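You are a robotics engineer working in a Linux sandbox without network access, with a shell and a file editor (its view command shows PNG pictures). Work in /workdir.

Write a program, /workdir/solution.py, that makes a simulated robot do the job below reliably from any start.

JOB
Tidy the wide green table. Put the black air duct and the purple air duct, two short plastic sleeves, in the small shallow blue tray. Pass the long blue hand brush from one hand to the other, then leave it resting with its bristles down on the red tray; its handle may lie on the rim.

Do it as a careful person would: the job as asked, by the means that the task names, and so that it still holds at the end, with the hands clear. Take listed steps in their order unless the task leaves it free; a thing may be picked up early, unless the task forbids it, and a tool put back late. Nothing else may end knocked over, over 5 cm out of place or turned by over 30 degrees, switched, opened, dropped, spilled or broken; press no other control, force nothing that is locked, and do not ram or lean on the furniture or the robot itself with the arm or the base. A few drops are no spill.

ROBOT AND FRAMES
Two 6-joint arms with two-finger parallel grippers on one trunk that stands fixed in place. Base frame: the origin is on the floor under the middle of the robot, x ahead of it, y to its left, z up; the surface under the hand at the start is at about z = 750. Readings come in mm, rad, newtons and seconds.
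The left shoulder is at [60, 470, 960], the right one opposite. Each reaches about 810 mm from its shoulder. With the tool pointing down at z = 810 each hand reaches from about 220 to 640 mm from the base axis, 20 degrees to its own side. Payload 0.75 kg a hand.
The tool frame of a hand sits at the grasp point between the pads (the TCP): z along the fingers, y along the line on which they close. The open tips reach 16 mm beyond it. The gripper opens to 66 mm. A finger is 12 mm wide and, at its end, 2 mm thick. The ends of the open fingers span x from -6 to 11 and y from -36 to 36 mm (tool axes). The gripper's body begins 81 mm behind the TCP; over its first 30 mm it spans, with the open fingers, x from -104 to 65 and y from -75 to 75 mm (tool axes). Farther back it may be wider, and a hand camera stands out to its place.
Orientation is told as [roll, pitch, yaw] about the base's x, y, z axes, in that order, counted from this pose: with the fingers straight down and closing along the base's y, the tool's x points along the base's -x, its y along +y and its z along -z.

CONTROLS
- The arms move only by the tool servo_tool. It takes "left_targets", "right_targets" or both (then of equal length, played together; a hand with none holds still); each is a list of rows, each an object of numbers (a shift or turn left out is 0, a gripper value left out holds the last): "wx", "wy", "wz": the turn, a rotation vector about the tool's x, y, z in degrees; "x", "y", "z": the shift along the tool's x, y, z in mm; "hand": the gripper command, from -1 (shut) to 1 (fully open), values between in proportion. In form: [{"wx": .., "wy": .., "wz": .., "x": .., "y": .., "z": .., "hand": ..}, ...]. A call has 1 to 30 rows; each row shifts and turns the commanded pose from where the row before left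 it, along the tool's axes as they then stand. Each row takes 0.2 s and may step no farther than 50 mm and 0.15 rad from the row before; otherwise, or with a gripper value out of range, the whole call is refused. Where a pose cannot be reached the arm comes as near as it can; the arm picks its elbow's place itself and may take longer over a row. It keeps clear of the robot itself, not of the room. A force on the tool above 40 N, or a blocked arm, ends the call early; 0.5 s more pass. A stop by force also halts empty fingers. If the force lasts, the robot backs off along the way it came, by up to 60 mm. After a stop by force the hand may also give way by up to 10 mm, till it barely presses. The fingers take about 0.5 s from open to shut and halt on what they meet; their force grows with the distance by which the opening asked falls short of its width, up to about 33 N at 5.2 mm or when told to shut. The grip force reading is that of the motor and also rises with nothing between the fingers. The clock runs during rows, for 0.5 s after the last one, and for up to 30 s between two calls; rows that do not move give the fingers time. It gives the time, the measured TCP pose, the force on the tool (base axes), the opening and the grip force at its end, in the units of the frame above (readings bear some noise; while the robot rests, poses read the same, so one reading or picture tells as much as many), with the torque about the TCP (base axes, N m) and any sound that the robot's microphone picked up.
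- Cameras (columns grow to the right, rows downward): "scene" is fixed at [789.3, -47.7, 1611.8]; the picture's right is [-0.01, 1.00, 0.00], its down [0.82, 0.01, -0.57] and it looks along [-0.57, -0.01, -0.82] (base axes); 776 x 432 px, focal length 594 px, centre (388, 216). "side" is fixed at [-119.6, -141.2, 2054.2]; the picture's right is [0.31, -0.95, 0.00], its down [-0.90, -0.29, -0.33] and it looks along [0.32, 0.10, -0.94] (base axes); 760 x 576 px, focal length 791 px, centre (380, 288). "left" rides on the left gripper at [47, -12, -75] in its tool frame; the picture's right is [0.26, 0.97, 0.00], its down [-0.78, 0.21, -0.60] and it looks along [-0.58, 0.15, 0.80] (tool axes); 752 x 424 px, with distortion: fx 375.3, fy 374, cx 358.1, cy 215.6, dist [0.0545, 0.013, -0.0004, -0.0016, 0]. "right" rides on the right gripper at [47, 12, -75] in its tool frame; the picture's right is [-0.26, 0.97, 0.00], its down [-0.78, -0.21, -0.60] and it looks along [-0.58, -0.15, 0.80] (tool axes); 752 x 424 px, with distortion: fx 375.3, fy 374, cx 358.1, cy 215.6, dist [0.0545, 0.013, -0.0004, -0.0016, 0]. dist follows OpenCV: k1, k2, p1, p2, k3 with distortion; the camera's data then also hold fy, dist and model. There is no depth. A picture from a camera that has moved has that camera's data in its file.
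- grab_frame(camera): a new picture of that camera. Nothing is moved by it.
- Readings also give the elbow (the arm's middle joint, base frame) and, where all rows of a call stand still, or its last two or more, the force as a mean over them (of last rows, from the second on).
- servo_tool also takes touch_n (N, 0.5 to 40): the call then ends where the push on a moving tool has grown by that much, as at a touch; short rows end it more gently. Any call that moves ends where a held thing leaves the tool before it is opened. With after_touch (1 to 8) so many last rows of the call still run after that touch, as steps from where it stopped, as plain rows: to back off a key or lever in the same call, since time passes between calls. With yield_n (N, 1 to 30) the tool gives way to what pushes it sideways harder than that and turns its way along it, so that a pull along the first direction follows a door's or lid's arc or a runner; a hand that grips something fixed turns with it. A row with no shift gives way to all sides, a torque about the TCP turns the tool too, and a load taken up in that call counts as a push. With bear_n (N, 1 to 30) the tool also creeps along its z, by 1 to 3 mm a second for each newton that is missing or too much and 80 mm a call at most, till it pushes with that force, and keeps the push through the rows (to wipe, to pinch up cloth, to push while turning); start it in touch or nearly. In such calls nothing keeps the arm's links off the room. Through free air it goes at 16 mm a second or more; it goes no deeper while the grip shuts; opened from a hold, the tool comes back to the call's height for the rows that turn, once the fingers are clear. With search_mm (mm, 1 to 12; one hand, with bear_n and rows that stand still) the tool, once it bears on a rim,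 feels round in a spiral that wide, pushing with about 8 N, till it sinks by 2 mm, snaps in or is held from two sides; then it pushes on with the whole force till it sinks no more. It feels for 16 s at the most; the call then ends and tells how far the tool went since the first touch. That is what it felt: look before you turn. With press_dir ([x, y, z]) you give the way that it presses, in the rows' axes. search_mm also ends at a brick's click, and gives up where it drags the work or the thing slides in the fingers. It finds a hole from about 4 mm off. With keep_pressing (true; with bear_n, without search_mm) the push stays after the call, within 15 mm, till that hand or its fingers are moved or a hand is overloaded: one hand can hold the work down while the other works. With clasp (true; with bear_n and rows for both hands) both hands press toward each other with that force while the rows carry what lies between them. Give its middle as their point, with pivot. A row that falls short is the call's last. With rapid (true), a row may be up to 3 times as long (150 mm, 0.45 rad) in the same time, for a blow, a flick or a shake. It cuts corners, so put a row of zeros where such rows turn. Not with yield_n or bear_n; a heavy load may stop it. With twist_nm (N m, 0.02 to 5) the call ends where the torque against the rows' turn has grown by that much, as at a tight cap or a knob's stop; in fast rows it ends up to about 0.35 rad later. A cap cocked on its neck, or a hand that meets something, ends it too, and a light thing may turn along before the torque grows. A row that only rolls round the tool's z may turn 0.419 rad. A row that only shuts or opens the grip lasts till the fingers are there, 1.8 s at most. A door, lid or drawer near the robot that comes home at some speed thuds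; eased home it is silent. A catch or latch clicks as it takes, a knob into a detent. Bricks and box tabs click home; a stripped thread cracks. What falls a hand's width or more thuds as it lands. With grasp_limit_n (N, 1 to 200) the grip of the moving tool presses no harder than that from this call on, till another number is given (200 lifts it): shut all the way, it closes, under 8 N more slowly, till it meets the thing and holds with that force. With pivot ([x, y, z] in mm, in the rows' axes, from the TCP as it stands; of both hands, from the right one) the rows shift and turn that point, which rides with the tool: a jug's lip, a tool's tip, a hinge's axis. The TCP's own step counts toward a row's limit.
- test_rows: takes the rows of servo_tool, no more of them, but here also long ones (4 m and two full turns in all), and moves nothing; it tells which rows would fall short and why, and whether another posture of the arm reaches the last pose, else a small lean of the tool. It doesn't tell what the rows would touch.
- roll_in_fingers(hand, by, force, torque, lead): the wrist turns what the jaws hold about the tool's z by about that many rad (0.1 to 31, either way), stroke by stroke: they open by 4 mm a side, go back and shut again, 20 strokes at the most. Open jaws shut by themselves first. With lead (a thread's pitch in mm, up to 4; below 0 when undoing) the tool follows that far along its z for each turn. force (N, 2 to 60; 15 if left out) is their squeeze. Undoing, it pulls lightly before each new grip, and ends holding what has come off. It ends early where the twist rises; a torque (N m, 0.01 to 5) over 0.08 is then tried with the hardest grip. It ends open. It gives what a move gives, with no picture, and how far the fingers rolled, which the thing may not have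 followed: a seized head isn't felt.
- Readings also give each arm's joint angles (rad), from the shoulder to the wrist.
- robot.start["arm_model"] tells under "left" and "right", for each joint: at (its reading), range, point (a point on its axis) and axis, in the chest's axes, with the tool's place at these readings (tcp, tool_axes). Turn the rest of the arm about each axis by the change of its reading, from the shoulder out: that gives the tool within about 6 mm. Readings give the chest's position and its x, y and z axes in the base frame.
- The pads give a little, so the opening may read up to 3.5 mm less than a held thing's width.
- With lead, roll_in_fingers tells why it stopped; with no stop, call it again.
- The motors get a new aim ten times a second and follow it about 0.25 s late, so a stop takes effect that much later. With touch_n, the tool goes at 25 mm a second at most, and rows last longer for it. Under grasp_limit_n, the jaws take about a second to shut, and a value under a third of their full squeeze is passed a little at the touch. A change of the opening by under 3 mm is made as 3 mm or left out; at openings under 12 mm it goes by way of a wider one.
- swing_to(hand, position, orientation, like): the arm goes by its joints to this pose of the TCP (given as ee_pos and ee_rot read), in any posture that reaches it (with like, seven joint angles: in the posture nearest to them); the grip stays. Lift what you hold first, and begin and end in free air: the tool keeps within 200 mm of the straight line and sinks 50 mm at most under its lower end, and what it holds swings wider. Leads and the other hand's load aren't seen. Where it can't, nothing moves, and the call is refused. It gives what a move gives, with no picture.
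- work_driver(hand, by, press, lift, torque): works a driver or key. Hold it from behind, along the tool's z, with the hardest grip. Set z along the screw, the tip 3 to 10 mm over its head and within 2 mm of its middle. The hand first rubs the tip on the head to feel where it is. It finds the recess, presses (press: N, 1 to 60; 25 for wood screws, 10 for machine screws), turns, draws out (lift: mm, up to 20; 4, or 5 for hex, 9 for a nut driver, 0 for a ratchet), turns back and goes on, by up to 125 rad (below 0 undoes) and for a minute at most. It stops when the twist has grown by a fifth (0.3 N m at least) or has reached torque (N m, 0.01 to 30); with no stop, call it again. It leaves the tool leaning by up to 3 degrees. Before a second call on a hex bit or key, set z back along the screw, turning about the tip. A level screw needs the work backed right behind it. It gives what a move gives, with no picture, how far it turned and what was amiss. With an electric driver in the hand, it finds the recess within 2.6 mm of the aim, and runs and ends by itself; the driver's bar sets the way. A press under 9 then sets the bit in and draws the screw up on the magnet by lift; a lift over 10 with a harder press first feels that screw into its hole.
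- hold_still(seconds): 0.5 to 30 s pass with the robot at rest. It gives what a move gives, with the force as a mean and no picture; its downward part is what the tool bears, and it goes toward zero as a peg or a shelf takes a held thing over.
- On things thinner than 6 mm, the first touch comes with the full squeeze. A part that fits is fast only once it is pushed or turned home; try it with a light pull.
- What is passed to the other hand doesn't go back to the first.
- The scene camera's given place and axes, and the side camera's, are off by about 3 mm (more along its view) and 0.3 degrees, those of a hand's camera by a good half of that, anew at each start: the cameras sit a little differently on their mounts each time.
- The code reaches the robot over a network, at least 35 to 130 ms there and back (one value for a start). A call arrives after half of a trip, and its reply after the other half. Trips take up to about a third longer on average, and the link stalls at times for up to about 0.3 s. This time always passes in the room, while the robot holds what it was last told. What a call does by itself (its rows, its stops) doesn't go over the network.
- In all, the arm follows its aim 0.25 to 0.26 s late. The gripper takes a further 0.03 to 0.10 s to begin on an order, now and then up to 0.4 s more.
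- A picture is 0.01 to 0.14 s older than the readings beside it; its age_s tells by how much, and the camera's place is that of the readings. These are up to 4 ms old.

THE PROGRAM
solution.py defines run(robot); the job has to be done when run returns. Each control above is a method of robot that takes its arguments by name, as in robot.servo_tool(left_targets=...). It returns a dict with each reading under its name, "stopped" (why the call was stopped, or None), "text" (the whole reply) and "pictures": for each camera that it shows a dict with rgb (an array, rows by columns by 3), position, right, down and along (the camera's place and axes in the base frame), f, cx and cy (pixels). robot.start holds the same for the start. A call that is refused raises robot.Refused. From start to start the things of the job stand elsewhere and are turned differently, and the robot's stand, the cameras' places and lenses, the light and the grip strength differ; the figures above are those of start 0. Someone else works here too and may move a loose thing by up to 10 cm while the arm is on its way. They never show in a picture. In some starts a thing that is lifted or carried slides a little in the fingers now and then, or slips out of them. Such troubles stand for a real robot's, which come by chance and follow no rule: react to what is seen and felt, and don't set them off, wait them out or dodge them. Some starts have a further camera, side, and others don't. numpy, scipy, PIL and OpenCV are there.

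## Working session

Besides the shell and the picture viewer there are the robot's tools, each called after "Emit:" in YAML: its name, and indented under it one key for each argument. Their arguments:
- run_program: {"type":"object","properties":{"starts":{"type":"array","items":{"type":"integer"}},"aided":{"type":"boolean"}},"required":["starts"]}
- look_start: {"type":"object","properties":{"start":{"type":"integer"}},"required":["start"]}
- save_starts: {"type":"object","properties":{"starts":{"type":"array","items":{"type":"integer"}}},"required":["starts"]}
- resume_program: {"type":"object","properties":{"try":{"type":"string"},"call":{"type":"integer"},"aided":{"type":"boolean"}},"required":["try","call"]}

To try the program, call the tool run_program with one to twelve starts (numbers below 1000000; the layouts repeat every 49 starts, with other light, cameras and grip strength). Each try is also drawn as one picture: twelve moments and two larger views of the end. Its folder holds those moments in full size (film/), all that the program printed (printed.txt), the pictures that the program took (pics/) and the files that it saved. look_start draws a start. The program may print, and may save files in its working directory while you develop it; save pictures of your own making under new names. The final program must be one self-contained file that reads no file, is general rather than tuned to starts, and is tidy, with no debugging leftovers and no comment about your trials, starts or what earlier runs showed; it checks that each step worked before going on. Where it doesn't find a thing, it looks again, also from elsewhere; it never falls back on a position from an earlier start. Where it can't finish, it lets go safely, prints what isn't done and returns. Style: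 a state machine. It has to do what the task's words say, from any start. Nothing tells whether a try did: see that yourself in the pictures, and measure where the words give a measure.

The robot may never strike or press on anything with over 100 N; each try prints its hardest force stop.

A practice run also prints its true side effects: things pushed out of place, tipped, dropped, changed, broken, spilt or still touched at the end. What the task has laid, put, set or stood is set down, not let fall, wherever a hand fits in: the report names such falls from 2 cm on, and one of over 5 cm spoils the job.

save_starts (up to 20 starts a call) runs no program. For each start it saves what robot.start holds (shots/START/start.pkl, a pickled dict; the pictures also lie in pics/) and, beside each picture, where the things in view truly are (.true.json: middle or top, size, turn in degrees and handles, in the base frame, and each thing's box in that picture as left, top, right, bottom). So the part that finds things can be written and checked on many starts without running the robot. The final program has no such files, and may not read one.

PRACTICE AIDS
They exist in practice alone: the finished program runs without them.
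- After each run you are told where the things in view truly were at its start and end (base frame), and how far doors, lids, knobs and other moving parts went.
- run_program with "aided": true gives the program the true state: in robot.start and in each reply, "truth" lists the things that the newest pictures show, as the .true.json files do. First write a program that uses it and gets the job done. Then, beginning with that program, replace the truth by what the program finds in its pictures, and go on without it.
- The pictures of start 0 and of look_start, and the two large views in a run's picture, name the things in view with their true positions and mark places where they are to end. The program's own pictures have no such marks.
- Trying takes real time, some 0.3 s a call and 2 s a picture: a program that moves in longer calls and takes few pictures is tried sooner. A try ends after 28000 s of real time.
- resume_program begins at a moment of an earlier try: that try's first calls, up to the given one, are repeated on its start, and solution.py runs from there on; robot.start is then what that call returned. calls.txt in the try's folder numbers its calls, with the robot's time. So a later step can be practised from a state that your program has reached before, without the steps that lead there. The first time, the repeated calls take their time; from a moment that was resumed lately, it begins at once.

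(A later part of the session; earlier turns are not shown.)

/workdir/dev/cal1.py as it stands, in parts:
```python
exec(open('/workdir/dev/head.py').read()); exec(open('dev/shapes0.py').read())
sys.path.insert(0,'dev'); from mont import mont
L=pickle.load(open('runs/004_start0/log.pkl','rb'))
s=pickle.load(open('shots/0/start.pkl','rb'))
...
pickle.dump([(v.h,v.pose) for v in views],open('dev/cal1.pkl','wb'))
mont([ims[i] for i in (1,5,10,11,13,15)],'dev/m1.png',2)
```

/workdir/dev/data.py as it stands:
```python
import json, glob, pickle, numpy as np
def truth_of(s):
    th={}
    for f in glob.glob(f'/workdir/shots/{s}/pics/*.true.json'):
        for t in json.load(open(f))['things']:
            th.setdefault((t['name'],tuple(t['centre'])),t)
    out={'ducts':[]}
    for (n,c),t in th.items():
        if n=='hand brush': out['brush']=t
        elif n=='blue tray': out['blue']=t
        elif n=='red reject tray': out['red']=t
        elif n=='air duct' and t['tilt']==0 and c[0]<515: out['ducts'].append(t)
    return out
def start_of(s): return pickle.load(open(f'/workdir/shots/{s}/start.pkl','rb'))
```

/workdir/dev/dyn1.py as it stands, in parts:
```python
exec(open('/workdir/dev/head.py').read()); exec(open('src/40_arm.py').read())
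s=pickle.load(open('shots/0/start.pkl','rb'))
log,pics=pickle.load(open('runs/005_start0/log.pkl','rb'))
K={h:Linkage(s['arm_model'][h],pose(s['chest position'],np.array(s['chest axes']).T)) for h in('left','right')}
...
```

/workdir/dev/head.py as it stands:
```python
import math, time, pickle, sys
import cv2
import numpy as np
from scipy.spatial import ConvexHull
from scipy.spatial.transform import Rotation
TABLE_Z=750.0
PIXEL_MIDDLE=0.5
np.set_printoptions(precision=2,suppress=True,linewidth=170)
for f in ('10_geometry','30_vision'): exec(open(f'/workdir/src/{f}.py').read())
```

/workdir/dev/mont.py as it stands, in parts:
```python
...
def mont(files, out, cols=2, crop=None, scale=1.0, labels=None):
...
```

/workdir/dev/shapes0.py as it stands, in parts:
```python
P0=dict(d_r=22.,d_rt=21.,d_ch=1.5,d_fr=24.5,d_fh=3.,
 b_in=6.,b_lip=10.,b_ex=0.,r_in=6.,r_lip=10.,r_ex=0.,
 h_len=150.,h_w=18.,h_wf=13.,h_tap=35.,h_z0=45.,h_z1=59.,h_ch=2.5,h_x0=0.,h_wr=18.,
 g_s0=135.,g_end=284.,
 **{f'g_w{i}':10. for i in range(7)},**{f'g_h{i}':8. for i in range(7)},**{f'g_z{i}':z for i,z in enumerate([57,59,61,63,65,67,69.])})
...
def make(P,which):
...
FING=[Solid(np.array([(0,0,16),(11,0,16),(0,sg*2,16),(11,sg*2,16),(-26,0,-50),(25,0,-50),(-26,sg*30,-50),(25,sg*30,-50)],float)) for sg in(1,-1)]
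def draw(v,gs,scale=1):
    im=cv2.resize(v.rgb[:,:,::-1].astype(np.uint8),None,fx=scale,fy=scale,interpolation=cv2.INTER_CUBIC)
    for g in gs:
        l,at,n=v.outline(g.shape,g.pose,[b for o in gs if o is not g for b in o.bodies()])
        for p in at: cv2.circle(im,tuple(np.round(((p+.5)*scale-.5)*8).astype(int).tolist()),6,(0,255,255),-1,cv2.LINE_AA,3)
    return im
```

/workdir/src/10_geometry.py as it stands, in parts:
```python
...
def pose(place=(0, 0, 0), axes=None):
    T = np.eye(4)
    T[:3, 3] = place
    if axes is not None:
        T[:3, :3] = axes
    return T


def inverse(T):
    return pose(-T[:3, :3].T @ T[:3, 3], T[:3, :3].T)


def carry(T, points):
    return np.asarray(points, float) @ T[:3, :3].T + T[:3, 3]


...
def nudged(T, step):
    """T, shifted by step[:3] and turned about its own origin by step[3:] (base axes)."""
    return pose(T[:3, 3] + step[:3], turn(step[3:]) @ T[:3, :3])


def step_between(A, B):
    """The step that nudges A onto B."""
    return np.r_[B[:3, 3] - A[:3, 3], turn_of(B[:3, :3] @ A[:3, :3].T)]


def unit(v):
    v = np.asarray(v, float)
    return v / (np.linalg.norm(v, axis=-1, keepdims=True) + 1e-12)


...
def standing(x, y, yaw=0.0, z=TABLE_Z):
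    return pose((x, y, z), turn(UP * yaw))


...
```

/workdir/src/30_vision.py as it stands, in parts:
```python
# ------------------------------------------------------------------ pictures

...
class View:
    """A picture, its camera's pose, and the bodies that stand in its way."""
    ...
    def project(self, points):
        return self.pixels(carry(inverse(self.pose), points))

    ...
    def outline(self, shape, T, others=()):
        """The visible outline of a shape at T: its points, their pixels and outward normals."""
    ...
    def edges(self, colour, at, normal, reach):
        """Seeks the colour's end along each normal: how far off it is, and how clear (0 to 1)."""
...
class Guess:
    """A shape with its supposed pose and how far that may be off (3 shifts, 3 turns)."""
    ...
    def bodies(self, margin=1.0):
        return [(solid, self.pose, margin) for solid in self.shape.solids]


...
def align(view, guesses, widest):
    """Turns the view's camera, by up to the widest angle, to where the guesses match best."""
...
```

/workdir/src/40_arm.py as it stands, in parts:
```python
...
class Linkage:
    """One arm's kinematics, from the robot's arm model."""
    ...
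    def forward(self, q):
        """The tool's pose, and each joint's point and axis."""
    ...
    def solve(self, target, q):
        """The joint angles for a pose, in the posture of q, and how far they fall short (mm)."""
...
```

```bash
cd /workdir; cat > dev/dyn2.py <<'EOF'
exec(open('/workdir/dev/head.py').read()); exec(open('src/40_arm.py').read())
s=pickle.load(open('shots/0/start.pkl','rb'))
log,pics=pickle.load(open('runs/005_start0/log.pkl','rb'))
K={h:Linkage(s['arm_model'][h],pose(s['chest position'],np.array(s['chest axes']).T)) for h in('left','right')}
prev={h:K[h].home for h in K}
D={h:[] for h in K}
for h,p,R,r,step in log:
    k=K[h]; q=np.array(r[h+'_joint angles'])[k.used]
    Tm=pose(r[h+'_ee_pos'],Rotation.from_euler('xyz',r[h+'_ee_rot']).as_matrix()@TOOL_DOWN)
    qm,_=k.solve(Tm,q); qc,m=k.solve(pose(p,R),q)
    T,pts,ax=k.forward(qm)
    tau=np.cross(ax,T[:3,3]-pts)@np.array(r[h+'_ft_force'])/1000+ax@np.array(r[h+'_torque'])
    back,_=k.solve(nudged(pose(p,R),0.05*step_between(pose(p,R),k.forward(prev[h])[0])),qc)
    D[h].append(np.r_[qc-qm,tau,qc-prev[h],qc-back]); prev[h]=qc
    if m>1: print('short',h,p,m)
for h in D:
    d=np.array(D[h])
    for j in range(6):
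        A=np.c_[d[:,6+j],np.ones(len(d))]; c=np.linalg.lstsq(A,d[:,j]*1000,rcond=None)[0]
        big=np.abs(d[:,18+j])>0.002
        P=d[big&(d[:,18+j]>0),j]*1000; M=d[big&(d[:,18+j]<0),j]*1000
        print(h,j,'lag/tau',c,'res',np.std(A@c-d[:,j]*1000).round(1),'| lag+ %.1f±%.1f lag- %.1f±%.1f'%(np.median(P),P.std(),np.median(M),M.std()))
EOF
python3 dev/dyn2.py
cat > dev/cal2.py <<'EOF'
exec(open('/workdir/dev/head.py').read()); exec(open('dev/shapes0.py').read())
sys.path.insert(0,'dev'); from mont import mont
from scipy.spatial import cKDTree
L=pickle.load(open('runs/004_start0/log.pkl','rb'))
L=L[:9]+L[11:-1]+[g for h,r,g in pickle.load(open('runs/005_start0/log.pkl','rb'))[1]]
s=pickle.load(open('shots/0/start.pkl','rb'))
CT={h:inverse(View(s['pictures'][h]).pose)@pose(s[h+'_ee_pos'],Rotation.from_euler('xyz',s[h+'_ee_rot']).as_matrix()@TOOL_DOWN) for h in('left','right')}
P=dict(P0,h_len=158.,h_z0=43.,h_z1=57.,**{f'g_h{i}':10. for i in range(7)})
if len(sys.argv)>1: P=pickle.load(open('dev/P.pkl','rb'))
base=dict(black=(325,70,0),purple=(412,55,0),blue=(391,182,20),red=(425,-200,90),brush=(310,-139,90))
for k in base:
    for a in 'xyw': P.setdefault(f'p_{k}_{a}',0.)
def PO(P,k): b=base[k]; return standing(b[0]+P[f'p_{k}_x'],b[1]+P[f'p_{k}_y'],np.radians(b[2]+P[f'p_{k}_w']))
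SH={k:make(P,k) for k in base}
views=[]
for i,g in enumerate(L):
    h=list(g['pictures'])[0]; v=View(g['pictures'][h]); v.h=h; v.read=v.pose
    v.riding=[(f,CT[h]@pose((0,sg*33,0)),2.) for f,sg in zip(FING,(1,-1))]
    gs=[Guess(SH[k],PO(P,k),[.1,.1,.01,1e-4,1e-4,.001]) for k in base]
    align(v,gs,0.12); fit(v,gs,[8,8,8,.05,.05,.05],(16,12,8,5,3,3)); views.append(v)
own={'d':['black','purple'],'b':['blue'],'r':['red'],'h':['brush'],'g':['brush']}
names=[n for n in P if n!='g_s0' and not(n[:3] in('p_b','p_p') and n[-1]=='w' and n[2:7] in('black','purpl'))]
for it,reach in enumerate((7,7,6,5,4,3,3)):
    SH={k:make(P,k) for k in base}
    gs={k:Guess(SH[k],PO(P,k),np.ones(6)) for k in base}
    M=[]
    for vi,v in enumerate(views):
        for k,g in gs.items():
            l,at,n=v.outline(g.shape,g.pose,[b for o in gs.values() if o is not g for b in o.bodies()])
            if len(l)<3: continue
            off,cl=v.edges(g.shape.colour,at,n,reach); ok=cl>.5
            if ok.sum()>2: M.append((vi,k,l[ok],at[ok],n[ok],-off[ok]))
    N=len(names)+6*len(views); rows=sum(len(m[5]) for m in M); J=np.zeros((rows,N)); r=np.concatenate([m[5] for m in M])
    st=np.cumsum([0]+[len(m[5]) for m in M])
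    for j,nm in enumerate(names):
        Q=dict(P); Q[nm]+=0.2
        for k in ([nm.split('_')[1]] if nm[0]=='p' else own[nm[0]]):
            sh=SH[k] if nm[0]=='p' else make(Q,k)
            for mi,(vi,kk,l,at,n,_) in enumerate(M):
                if kk!=k: continue
                v=views[vi]; T=PO(Q,k)
                o=sh.outline(carry(inverse(T),v.pose[:3,3]))[:,0]
                d,ix=cKDTree(o).query(l); dd=((v.project(carry(T,o[ix]))-at)*n).sum(1)/0.2
                J[st[mi]:st[mi+1],j]=np.where((d<2.5)&(np.abs(dd)<8),dd,0)
    for mi,(vi,k,l,at,n,_) in enumerate(M):
        v=views[vi]; w=carry(PO(P,k),l)
        sl=np.stack([((v.project(w+0.1*e)-at)*n).sum(1)*10 for e in np.eye(3)],1)
        J[st[mi]:st[mi+1],len(names)+6*vi:len(names)+6*vi+6]=-np.c_[sl,np.cross(w-v.pose[:3,3],sl)]
    w=1/(1+(r/(reach*.4))**2)**2
    H=J.T@(J*w[:,None]); g=-J.T@(w*r)
    for j,nm in enumerate(names):
        H[j,j]+=3
        if nm[0]=='p' or nm in('h_x0','g_end','b_ex','r_ex'): H[j,j]+=60; g[j]-=60*(P[nm]-P0.get(nm,0))
    H[len(names):,len(names):]+=np.diag(np.tile([.1,.1,.1,100,100,100],len(views)))
    d=np.linalg.solve(H,g)
    for j,nm in enumerate(names): P[nm]+=d[j]
    for vi,v in enumerate(views): v.pose=nudged(v.pose,d[len(names)+6*vi:][:6])
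    print(it,np.median(np.abs(r)).round(2),rows)
print({k:round(float(x),1) for k,x in P.items()})
pickle.dump(P,open('dev/P.pkl','wb'))
SH={k:make(P,k) for k in base}; gs=[Guess(SH[k],PO(P,k),np.ones(6)) for k in base]
for v in views:
    d=step_between(v.read@CT[v.h],v.pose@CT[v.h]); print(v.h,(v.read@CT[v.h])[:3,3].round(),d[:3].round(1),np.degrees(d[3:]).round(1))
mont([draw(views[i],gs) for i in (19,21,24,26,27,28)],'dev/m1.png',2)
EOF
time python3 dev/cal2.py
```

```text
left 0 lag/tau [-1.34 -1.32] res 2.6 | lag+ 1.8±2.3 lag- -3.0±2.2
left 1 lag/tau [-2.5   0.52] res 13.3 | lag+ 14.0±8.8 lag- -14.8±1.6
left 2 lag/tau [-2.32 -2.89] res 5.4 | lag+ 5.5±6.7 lag- -12.7±4.5
left 3 lag/tau [6.41 2.78] res 6.6 | lag+ 5.8±9.2 lag- -2.0±8.8
left 4 lag/tau [1.68 2.05] res 7.4 | lag+ 9.9±4.4 lag- -6.9±6.4
left 5 lag/tau [15.51 -3.56] res 4.9 | lag+ 2.8±6.6 lag- -8.1±6.0
right 0 lag/tau [-1.2   0.51] res 2.4 | lag+ 4.4±1.1 lag- -1.0±2.0
right 1 lag/tau [-3.92 -1.19] res 14.1 | lag+ 11.0±6.7 lag- -25.0±3.9
right 2 lag/tau [-1.77 -1.72] res 4.3 | lag+ 4.3±3.8 lag- -8.8±5.5
right 3 lag/tau [-3.33 -0.31] res 4.2 | lag+ 6.5±5.8 lag- -2.9±3.0
right 4 lag/tau [0.04 0.47] res 4.8 | lag+ 5.7±2.8 lag- -2.7±4.6
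right 5 lag/tau [-46.54   1.57] res 4.8 | lag+ 6.9±3.3 lag- -5.4±4.2
0 0.62 5446
1 0.37 5490
2 0.32 5638
3 0.31 5664
4 0.29 5664
5 0.28 5664
6 0.28 5664
{'d_r': 22.5, 'd_rt': 21.8, 'd_ch': 1.6, 'd_fr': 25.7, 'd_fh': 4.1, 'b_in': 6.8, 'b_lip': 13.6, 'b_ex': -0.4, 'r_in': 6.6, 'r_lip': 13.4, 'r_ex': -0.2, 'h_len': 160.9, 'h_w': 17.4, 'h_wf': 12.6, 'h_tap': 35.7, 'h_z0': 44.4, 'h_z1': 59.3, 'h_ch': 2.7, 'h_x0': 0.1, 'h_wr': 17.4, 'g_s0': 135.0, 'g_end': 283.6, 'g_w0': 13.0, 'g_w1': 11.7, 'g_w2': 12.1, 'g_w3': 12.1, 'g_w4': 11.9, 'g_w5': 11.2, 'g_w6': 10.7, 'g_h0': 10.3, 'g_h1': 12.7, 'g_h2': 12.9, 'g_h3': 12.3, 'g_h4': 12.6, 'g_h5': 12.5, 'g_h6': 8.9, 'g_z0': 58.3, 'g_z1': 58.7, 'g_z2': 60.6, 'g_z3': 61.8, 'g_z4': 63.2, 'g_z5': 64.9, 'g_z6': 66.4, 'p_black_x': 0.1, 'p_black_y': 0.2, 'p_black_w': 0.0, 'p_purple_x': 0.1, 'p_purple_y': 0.2, 'p_purple_w': 0.0, 'p_blue_x': -0.1, 'p_blue_y': 0.1, 'p_blue_w': -0.2, 'p_red_x': 0.1, 'p_red_y': -0.1, 'p_red_w': -0.0, 'p_brush_x': -0.2, 'p_brush_y': -0.3, 'p_brush_w': -0.1}
left [331. 182. 944.] [-2.6 -6.2 -0.3] [-2.9  0.2  3.4]
left [332. 178. 888.] [-2.7 -3.3 -0.3] [-3.3 -0.   3.7]
left [302. 121. 954.] [-3.5 -5.4 -1.8] [-2.8 -0.1  3.7]
left [302.  67. 887.] [-3.4 -2.7 -0.7] [-3.5  0.8  3.2]
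left [324.  70. 844.] [-3.1 -2.1 -1. ] [-3.4  0.4  3.5]
left [327.  67. 818.] [-2.5 -1.8 -0.7] [-3.4  0.1  3.6]
left [413.  54. 832.] [-1.7 -2.2 -0.4] [-3.6  0.2  2.9]
left [369.  71. 819.] [2.1 3.1 4.7] [-2.9 -0.   4.4]
left [328. 198. 940.] [-4.2 -5.4 -0.5] [-3.3  0.1  3.4]
right [ 291. -141. 1006.] [ 1.  -4.6 -2.5] [-1.6 -0.  -1.1]
right [ 290. -139.  913.] [ 2.5 -2.9 -2.6] [-1.4 -0.  -1.4]
right [ 313. -199.  950.] [ 1.8 -3.4 -1.5] [-1.  -0.8 -1.4]
right [ 310. -200.  893.] [ 1.  -2.2 -2.4] [-1.2 -0.2 -1.2]
right [ 311. -198.  857.] [-1.2 -1.2 -3.2] [-0.7  0.7 -0.6]
right [ 312. -103.  883.] [ 0.9 -2.5 -0.5] [-1.2  0.1 -1.4]
right [ 252. -101.  891.] [ 4.  -3.6 -3.5] [-0.6 -0.7 -1.3]
right [ 378. -202. 1004.] [ 3.3 -3.1 -2.2] [-1.8  0.8 -1.3]
right [403. -99. 906.] [-0.1 -2.8 -3.4] [-0.7  0.3 -1.7]
right [ 399. -153. 1001.] [ 2.1 -2.9 -2.1] [-1.   0.6 -1.5]
right [ 373. -150.  906.] [ 0.8 -3.2 -1.8] [-1.   0.3 -1.4]
right [ 369. -104.  862.] [ 0.2 -2.9 -2.4] [-0.8 -0.1 -1.4]
right [371. -61. 883.] [-0.8 -2.4 -3.5] [-0.9  0.3 -1.6]
left [281.  52. 952.] [-6.2 -4.4 -2. ] [-3.2  1.1  2.7]
left [302.  38. 875.] [-0.9 -1.5  2.8] [-2.7  0.6  4. ]
left [307.   7. 873.] [6.5 5.9 3.2] [-0.9  0.5  5.2]
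left [242.   2. 881.] [-4.8 -1.1 -1. ] [-3.4  2.   2.6]
left [242.   1. 850.] [-4.8 -1.9 -1.3] [-3.4  1.6  2.9]
left [291. -50. 901.] [-5.3 -5.2 -1.6] [-3.1  1.4  2.4]
left [252. -56. 860.] [-5.2 -3.5 -1.6] [-3.2  1.7  2.4]
real	1m23.148s
user	1m11.608s
sys	0m12.549s
```

View /workdir/dev/m1.png

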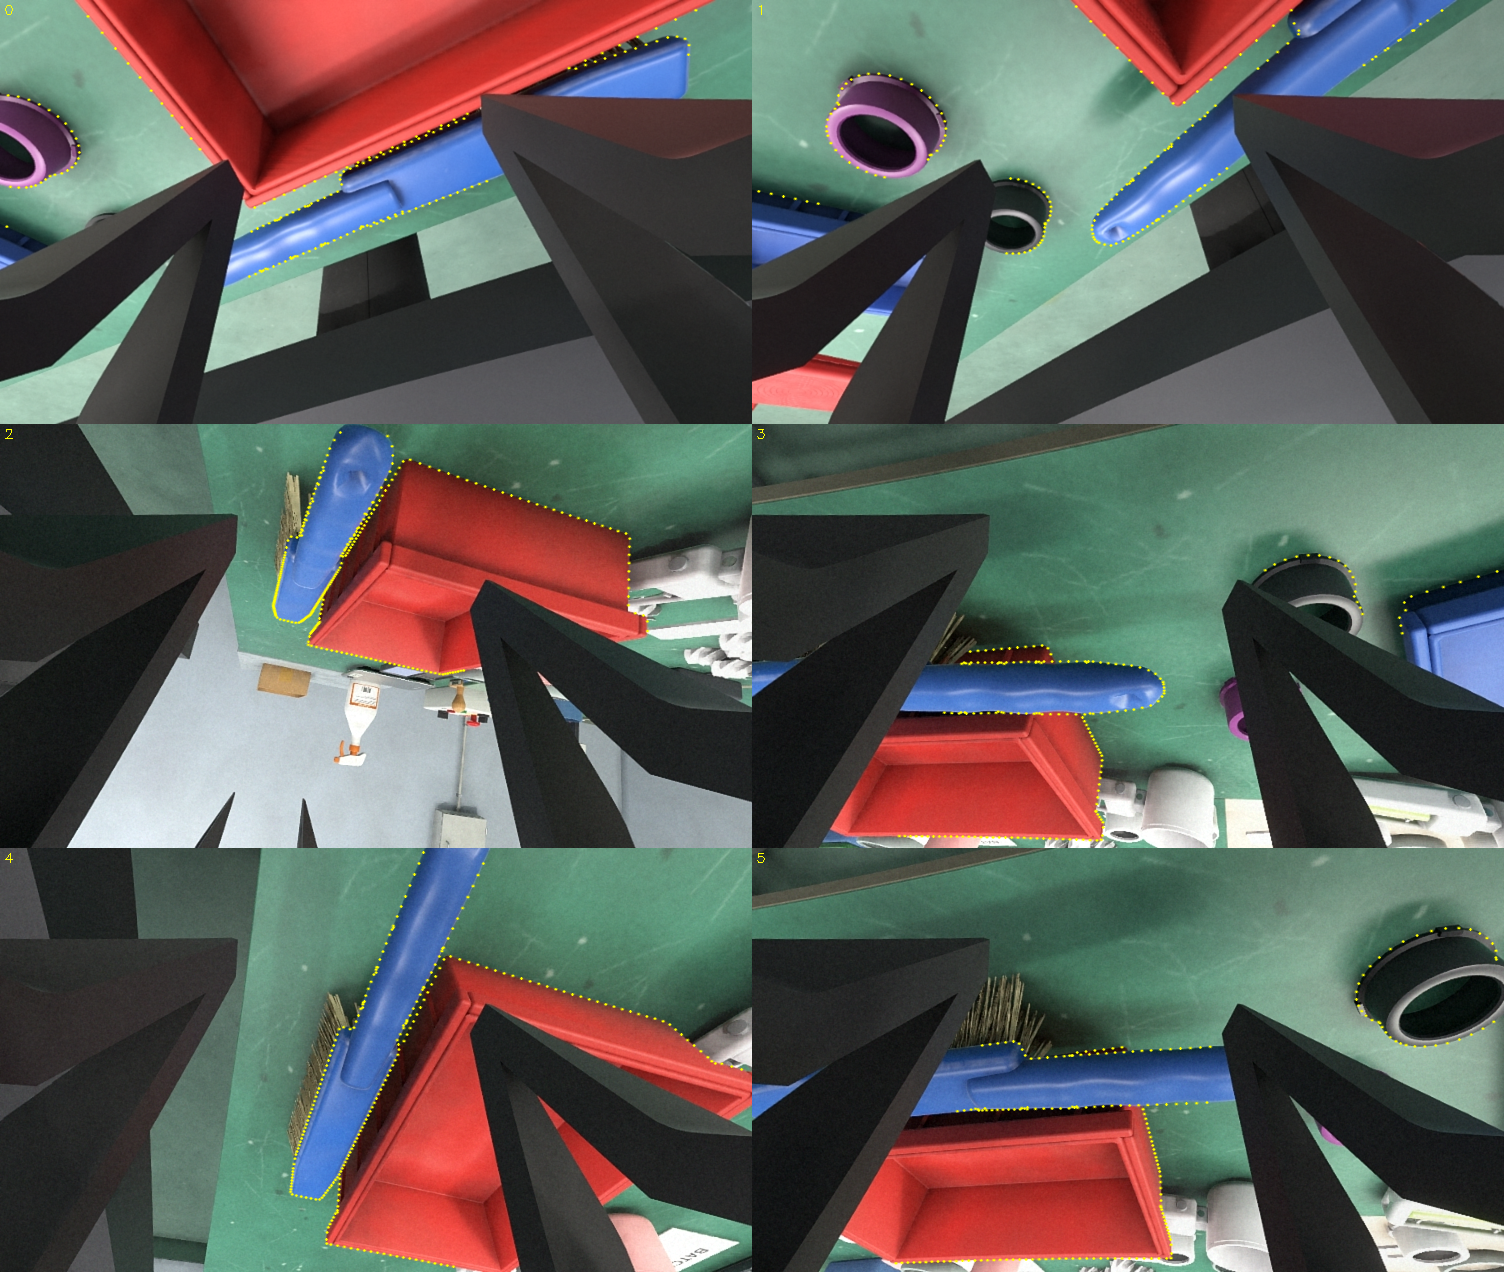

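```bash
cd /workdir; cat > dev/gaps.py <<'EOF'
exec(open('/workdir/dev/head.py').read()); sys.path.insert(0,'dev')
from data import *
log,pics=pickle.load(open('runs/005_start0/log.pkl','rb'))
print(log[-1][3]['text'])
def rd(p,t,L,W):
    q=carry(inverse(standing(*t['centre'][:2],np.radians(t['yaw']))),[p[0],p[1],750])[:2]
    return np.linalg.norm(np.maximum(np.abs(q)-[L/2,W/2],0))
o=[]
for s in range(49):
    t=truth_of(s); b=t['brush']; c=np.array(b['centre']); d=unit((np.array(b['handles'][0])-c)*[1,1,0])
    g=[rd(c+d*(x-142),t['red'],252,172) for x in (60,110,175)]
    dg=[min(rd(k['centre'],t['red'],252,172),999) for k in t['ducts']]; bg=[rd(k['centre'],t['blue'],162,92) for k in t['ducts']]
    dd=np.linalg.norm(np.subtract(t['ducts'][0]['centre'],t['ducts'][1]['centre']))
    db=[min(np.linalg.norm((c+d*x-k['centre'])[:2]) for x in range(-142,143,4)) for k in t['ducts']]
    o.append(g+[(c-32*d)[0],min(dg),min(bg),dd,min(db),max(np.hypot(k['centre'][0]-60,k['centre'][1]-470) for k in t['ducts']),min(np.hypot(k['centre'][0]-60,k['centre'][1]-470) for k in t['ducts']+[t['blue']])])
o=np.array(o)
for n,col in zip(['gap60','gap110','gap175','x110','duct-red','duct-blue','duct-duct','duct-brush','far','near'],o.T): print(n,np.sort(col)[:16].round(),'max',np.sort(col)[-4:].round())
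s=pickle.load(open('shots/0/start.pkl','rb'))
def ray(v,p): return unit(v.pose[:3,:3]@np.r_[(np.array(p)-v.centre)/v.focal,1])
v=View(s['pictures']['scene'])
for z in (820,833,850):
    print(z,[ (v.pose[:3,3]+ray(v,p)*(z-v.pose[2,3])/ray(v,p)[2]).round() for p in ((63,180),(400,182),(122,22))])
v2=View(s['pictures']['side'])
for z in (820,833,850):
    print(z,[ (v2.pose[:3,3]+ray(v2,p)*(z-v2.pose[2,3])/ray(v2,p)[2]).round() for p in ((150,287),(650,428))])
EOF
python3 dev/gaps.py
```

```text
time_s: 155.8
left_ee_pos: [251.4, -56.2, 860.5]
left_ee_rot: [0.03, -0.155, -0.532]
left_ft_force: [7.7, -24.4, -1.2]
left_torque: [0.37, 0.2, 0.07]
left_grip_width: 66.1
left_finger_force: 0.0
left_joint angles: [1.267, 0.764, 0.0, 1.066, -0.134, 1.218, 0.777]
left_elbow: [134.9, 231.1, 1134.9]
right_ee_pos: [330.7, -300.3, 996.4]
right_ee_rot: [0.011, 0.002, 1.576]
right_ft_force: [5.2, 4.1, -0.1]
right_torque: [0.13, -0.1, 0.01]
right_grip_width: 66.1
right_finger_force: 0.0
right_joint angles: [0.557, -0.099, 0.0, 1.901, 0.003, 1.351, -1.019]
right_elbow: [85.0, -454.9, 1263.9]
left joints allow a turn about the tool's z of: [3.84, -2.269]
chest position: [-0.2, -0.2, 959.9]
chest axes: [[1.0, 0.0, 0.0], [0.0, 1.0, 0.0], [0.0, 0.0, 1.0]]
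gap60 [29. 29. 29. 29. 29. 29. 29. 29. 29. 35. 36. 38. 38. 39. 42. 49.] max [82. 88. 89. 93.]
gap110 [29. 29. 29. 29. 29. 29. 29. 29. 29. 39. 40. 40. 44. 45. 46. 47.] max [81. 84. 86. 89.]
gap175 [29. 29. 29. 29. 29. 29. 29. 29. 29. 44. 45. 45. 46. 48. 49. 50.] max [ 85.  87.  90. 104.]
x110 [210. 214. 222. 224. 227. 227. 228. 229. 230. 230. 232. 232. 244. 245. 249. 250.] max [326. 343. 349. 358.]
duct-red [51. 55. 56. 57. 59. 59. 60. 68. 74. 75. 76. 77. 78. 83. 84. 84.] max [175. 178. 188. 251.]
duct-blue [41. 42. 48. 49. 49. 53. 53. 55. 56. 56. 57. 57. 57. 57. 58. 65.] max [146. 156. 184. 188.]
duct-duct [ 79.  79.  81.  85.  88.  89.  89. 104. 105. 107. 107. 114. 117. 117. 118. 121.] max [214. 236. 237. 250.]
duct-brush [43. 69. 72. 73. 75. 76. 82. 84. 85. 89. 91. 92. 94. 96. 97. 99.] max [215. 227. 238. 301.]
far [396. 448. 468. 471. 476. 497. 498. 500. 509. 515. 518. 520. 523. 525. 526. 537.] max [641. 642. 657. 658.]
near [279. 286. 290. 292. 295. 315. 321. 322. 322. 327. 331. 331. 337. 339. 343. 347.] max [463. 468. 474. 481.]
820 [array([ 167., -606.,  820.]), array([166., -33., 820.]), array([-257., -618.,  820.])]
833 [array([ 178., -596.,  833.]), array([176., -33., 833.]), array([-240., -609.,  833.])]
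850 [array([ 191., -584.,  850.]), array([190., -33., 850.]), array([-217., -597.,  850.])]
820 [array([179., 354., 820.]), array([ 203., -480.,  820.])]
833 [array([176., 348., 833.]), array([ 199., -476.,  833.])]
850 [array([171., 342., 850.]), array([ 195., -472.,  850.])]
```

```bash
cd /workdir; cat >> dev/dyn2.py <<'EOF'
i0={'left':0,'right':0}
R={h:[] for h in K}
for h,p,Rr,r,step in log:
    k=K[h]; q=np.array(r[h+'_joint angles'])[k.used]; T,pts,ax=k.forward(q)
    R[h].append([np.linalg.norm((pts[4]-pts[1])[:2]),np.linalg.norm((pts[4]-pts[2])[:2])])
for h in D:
    d=np.array(D[h]); rr=np.array(R[h])
    for j in (1,2):
      for sg in(1,-1):
        m=(d[:,18+j]*sg>0.001)&(d[:,12+j]*sg>0.03); o=np.argsort(rr[m,0])
        print(h,j,sg,[(int(a),int(b*1000)) for a,b in zip(rr[m,0][o],d[m,j][o])])
print(np.array(D['left'])[-1,:6]*1000)
EOF
python3 dev/dyn2.py | tail -9
```

```text
left 1 1 [(311, 16), (406, 18), (416, 16), (422, 14), (423, 13), (426, 16), (432, 8), (447, 13), (470, 15), (474, 7), (566, 15)]
left 1 -1 [(291, -11), (292, -15), (322, -14), (329, -14), (352, -15), (353, -15), (540, -33)]
left 2 1 [(291, 1), (292, 9), (322, 3), (353, 2), (380, 8), (406, -1), (414, 10), (416, 3), (420, 7), (432, 12), (439, 23), (540, -2)]
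left 2 -1 [(311, -12), (395, -16), (422, -10), (423, -10), (426, -14), (438, -13), (447, -8), (470, -16), (474, -12), (566, -25)]
right 1 1 [(392, 12), (416, 16), (416, 13), (421, 10), (435, 13), (449, 18), (449, 10), (454, 9), (462, 15), (465, 9), (470, 15), (518, 9)]
right 1 -1 [(323, -17), (323, -16), (359, -24), (378, -26), (382, -23), (385, -26), (401, -25)]
right 2 1 [(323, 3), (323, 4), (359, 9), (382, 3), (385, 2), (392, 3), (416, -2), (416, 5), (444, 5), (449, 11)]
right 2 -1 [(378, -7), (393, -18), (394, -11), (421, -8), (435, -8), (449, -16), (454, -6), (462, -20), (465, -6), (470, -18), (518, -6)]
[  1.55 -33.95  -2.26   8.73   2.18   2.69]
```

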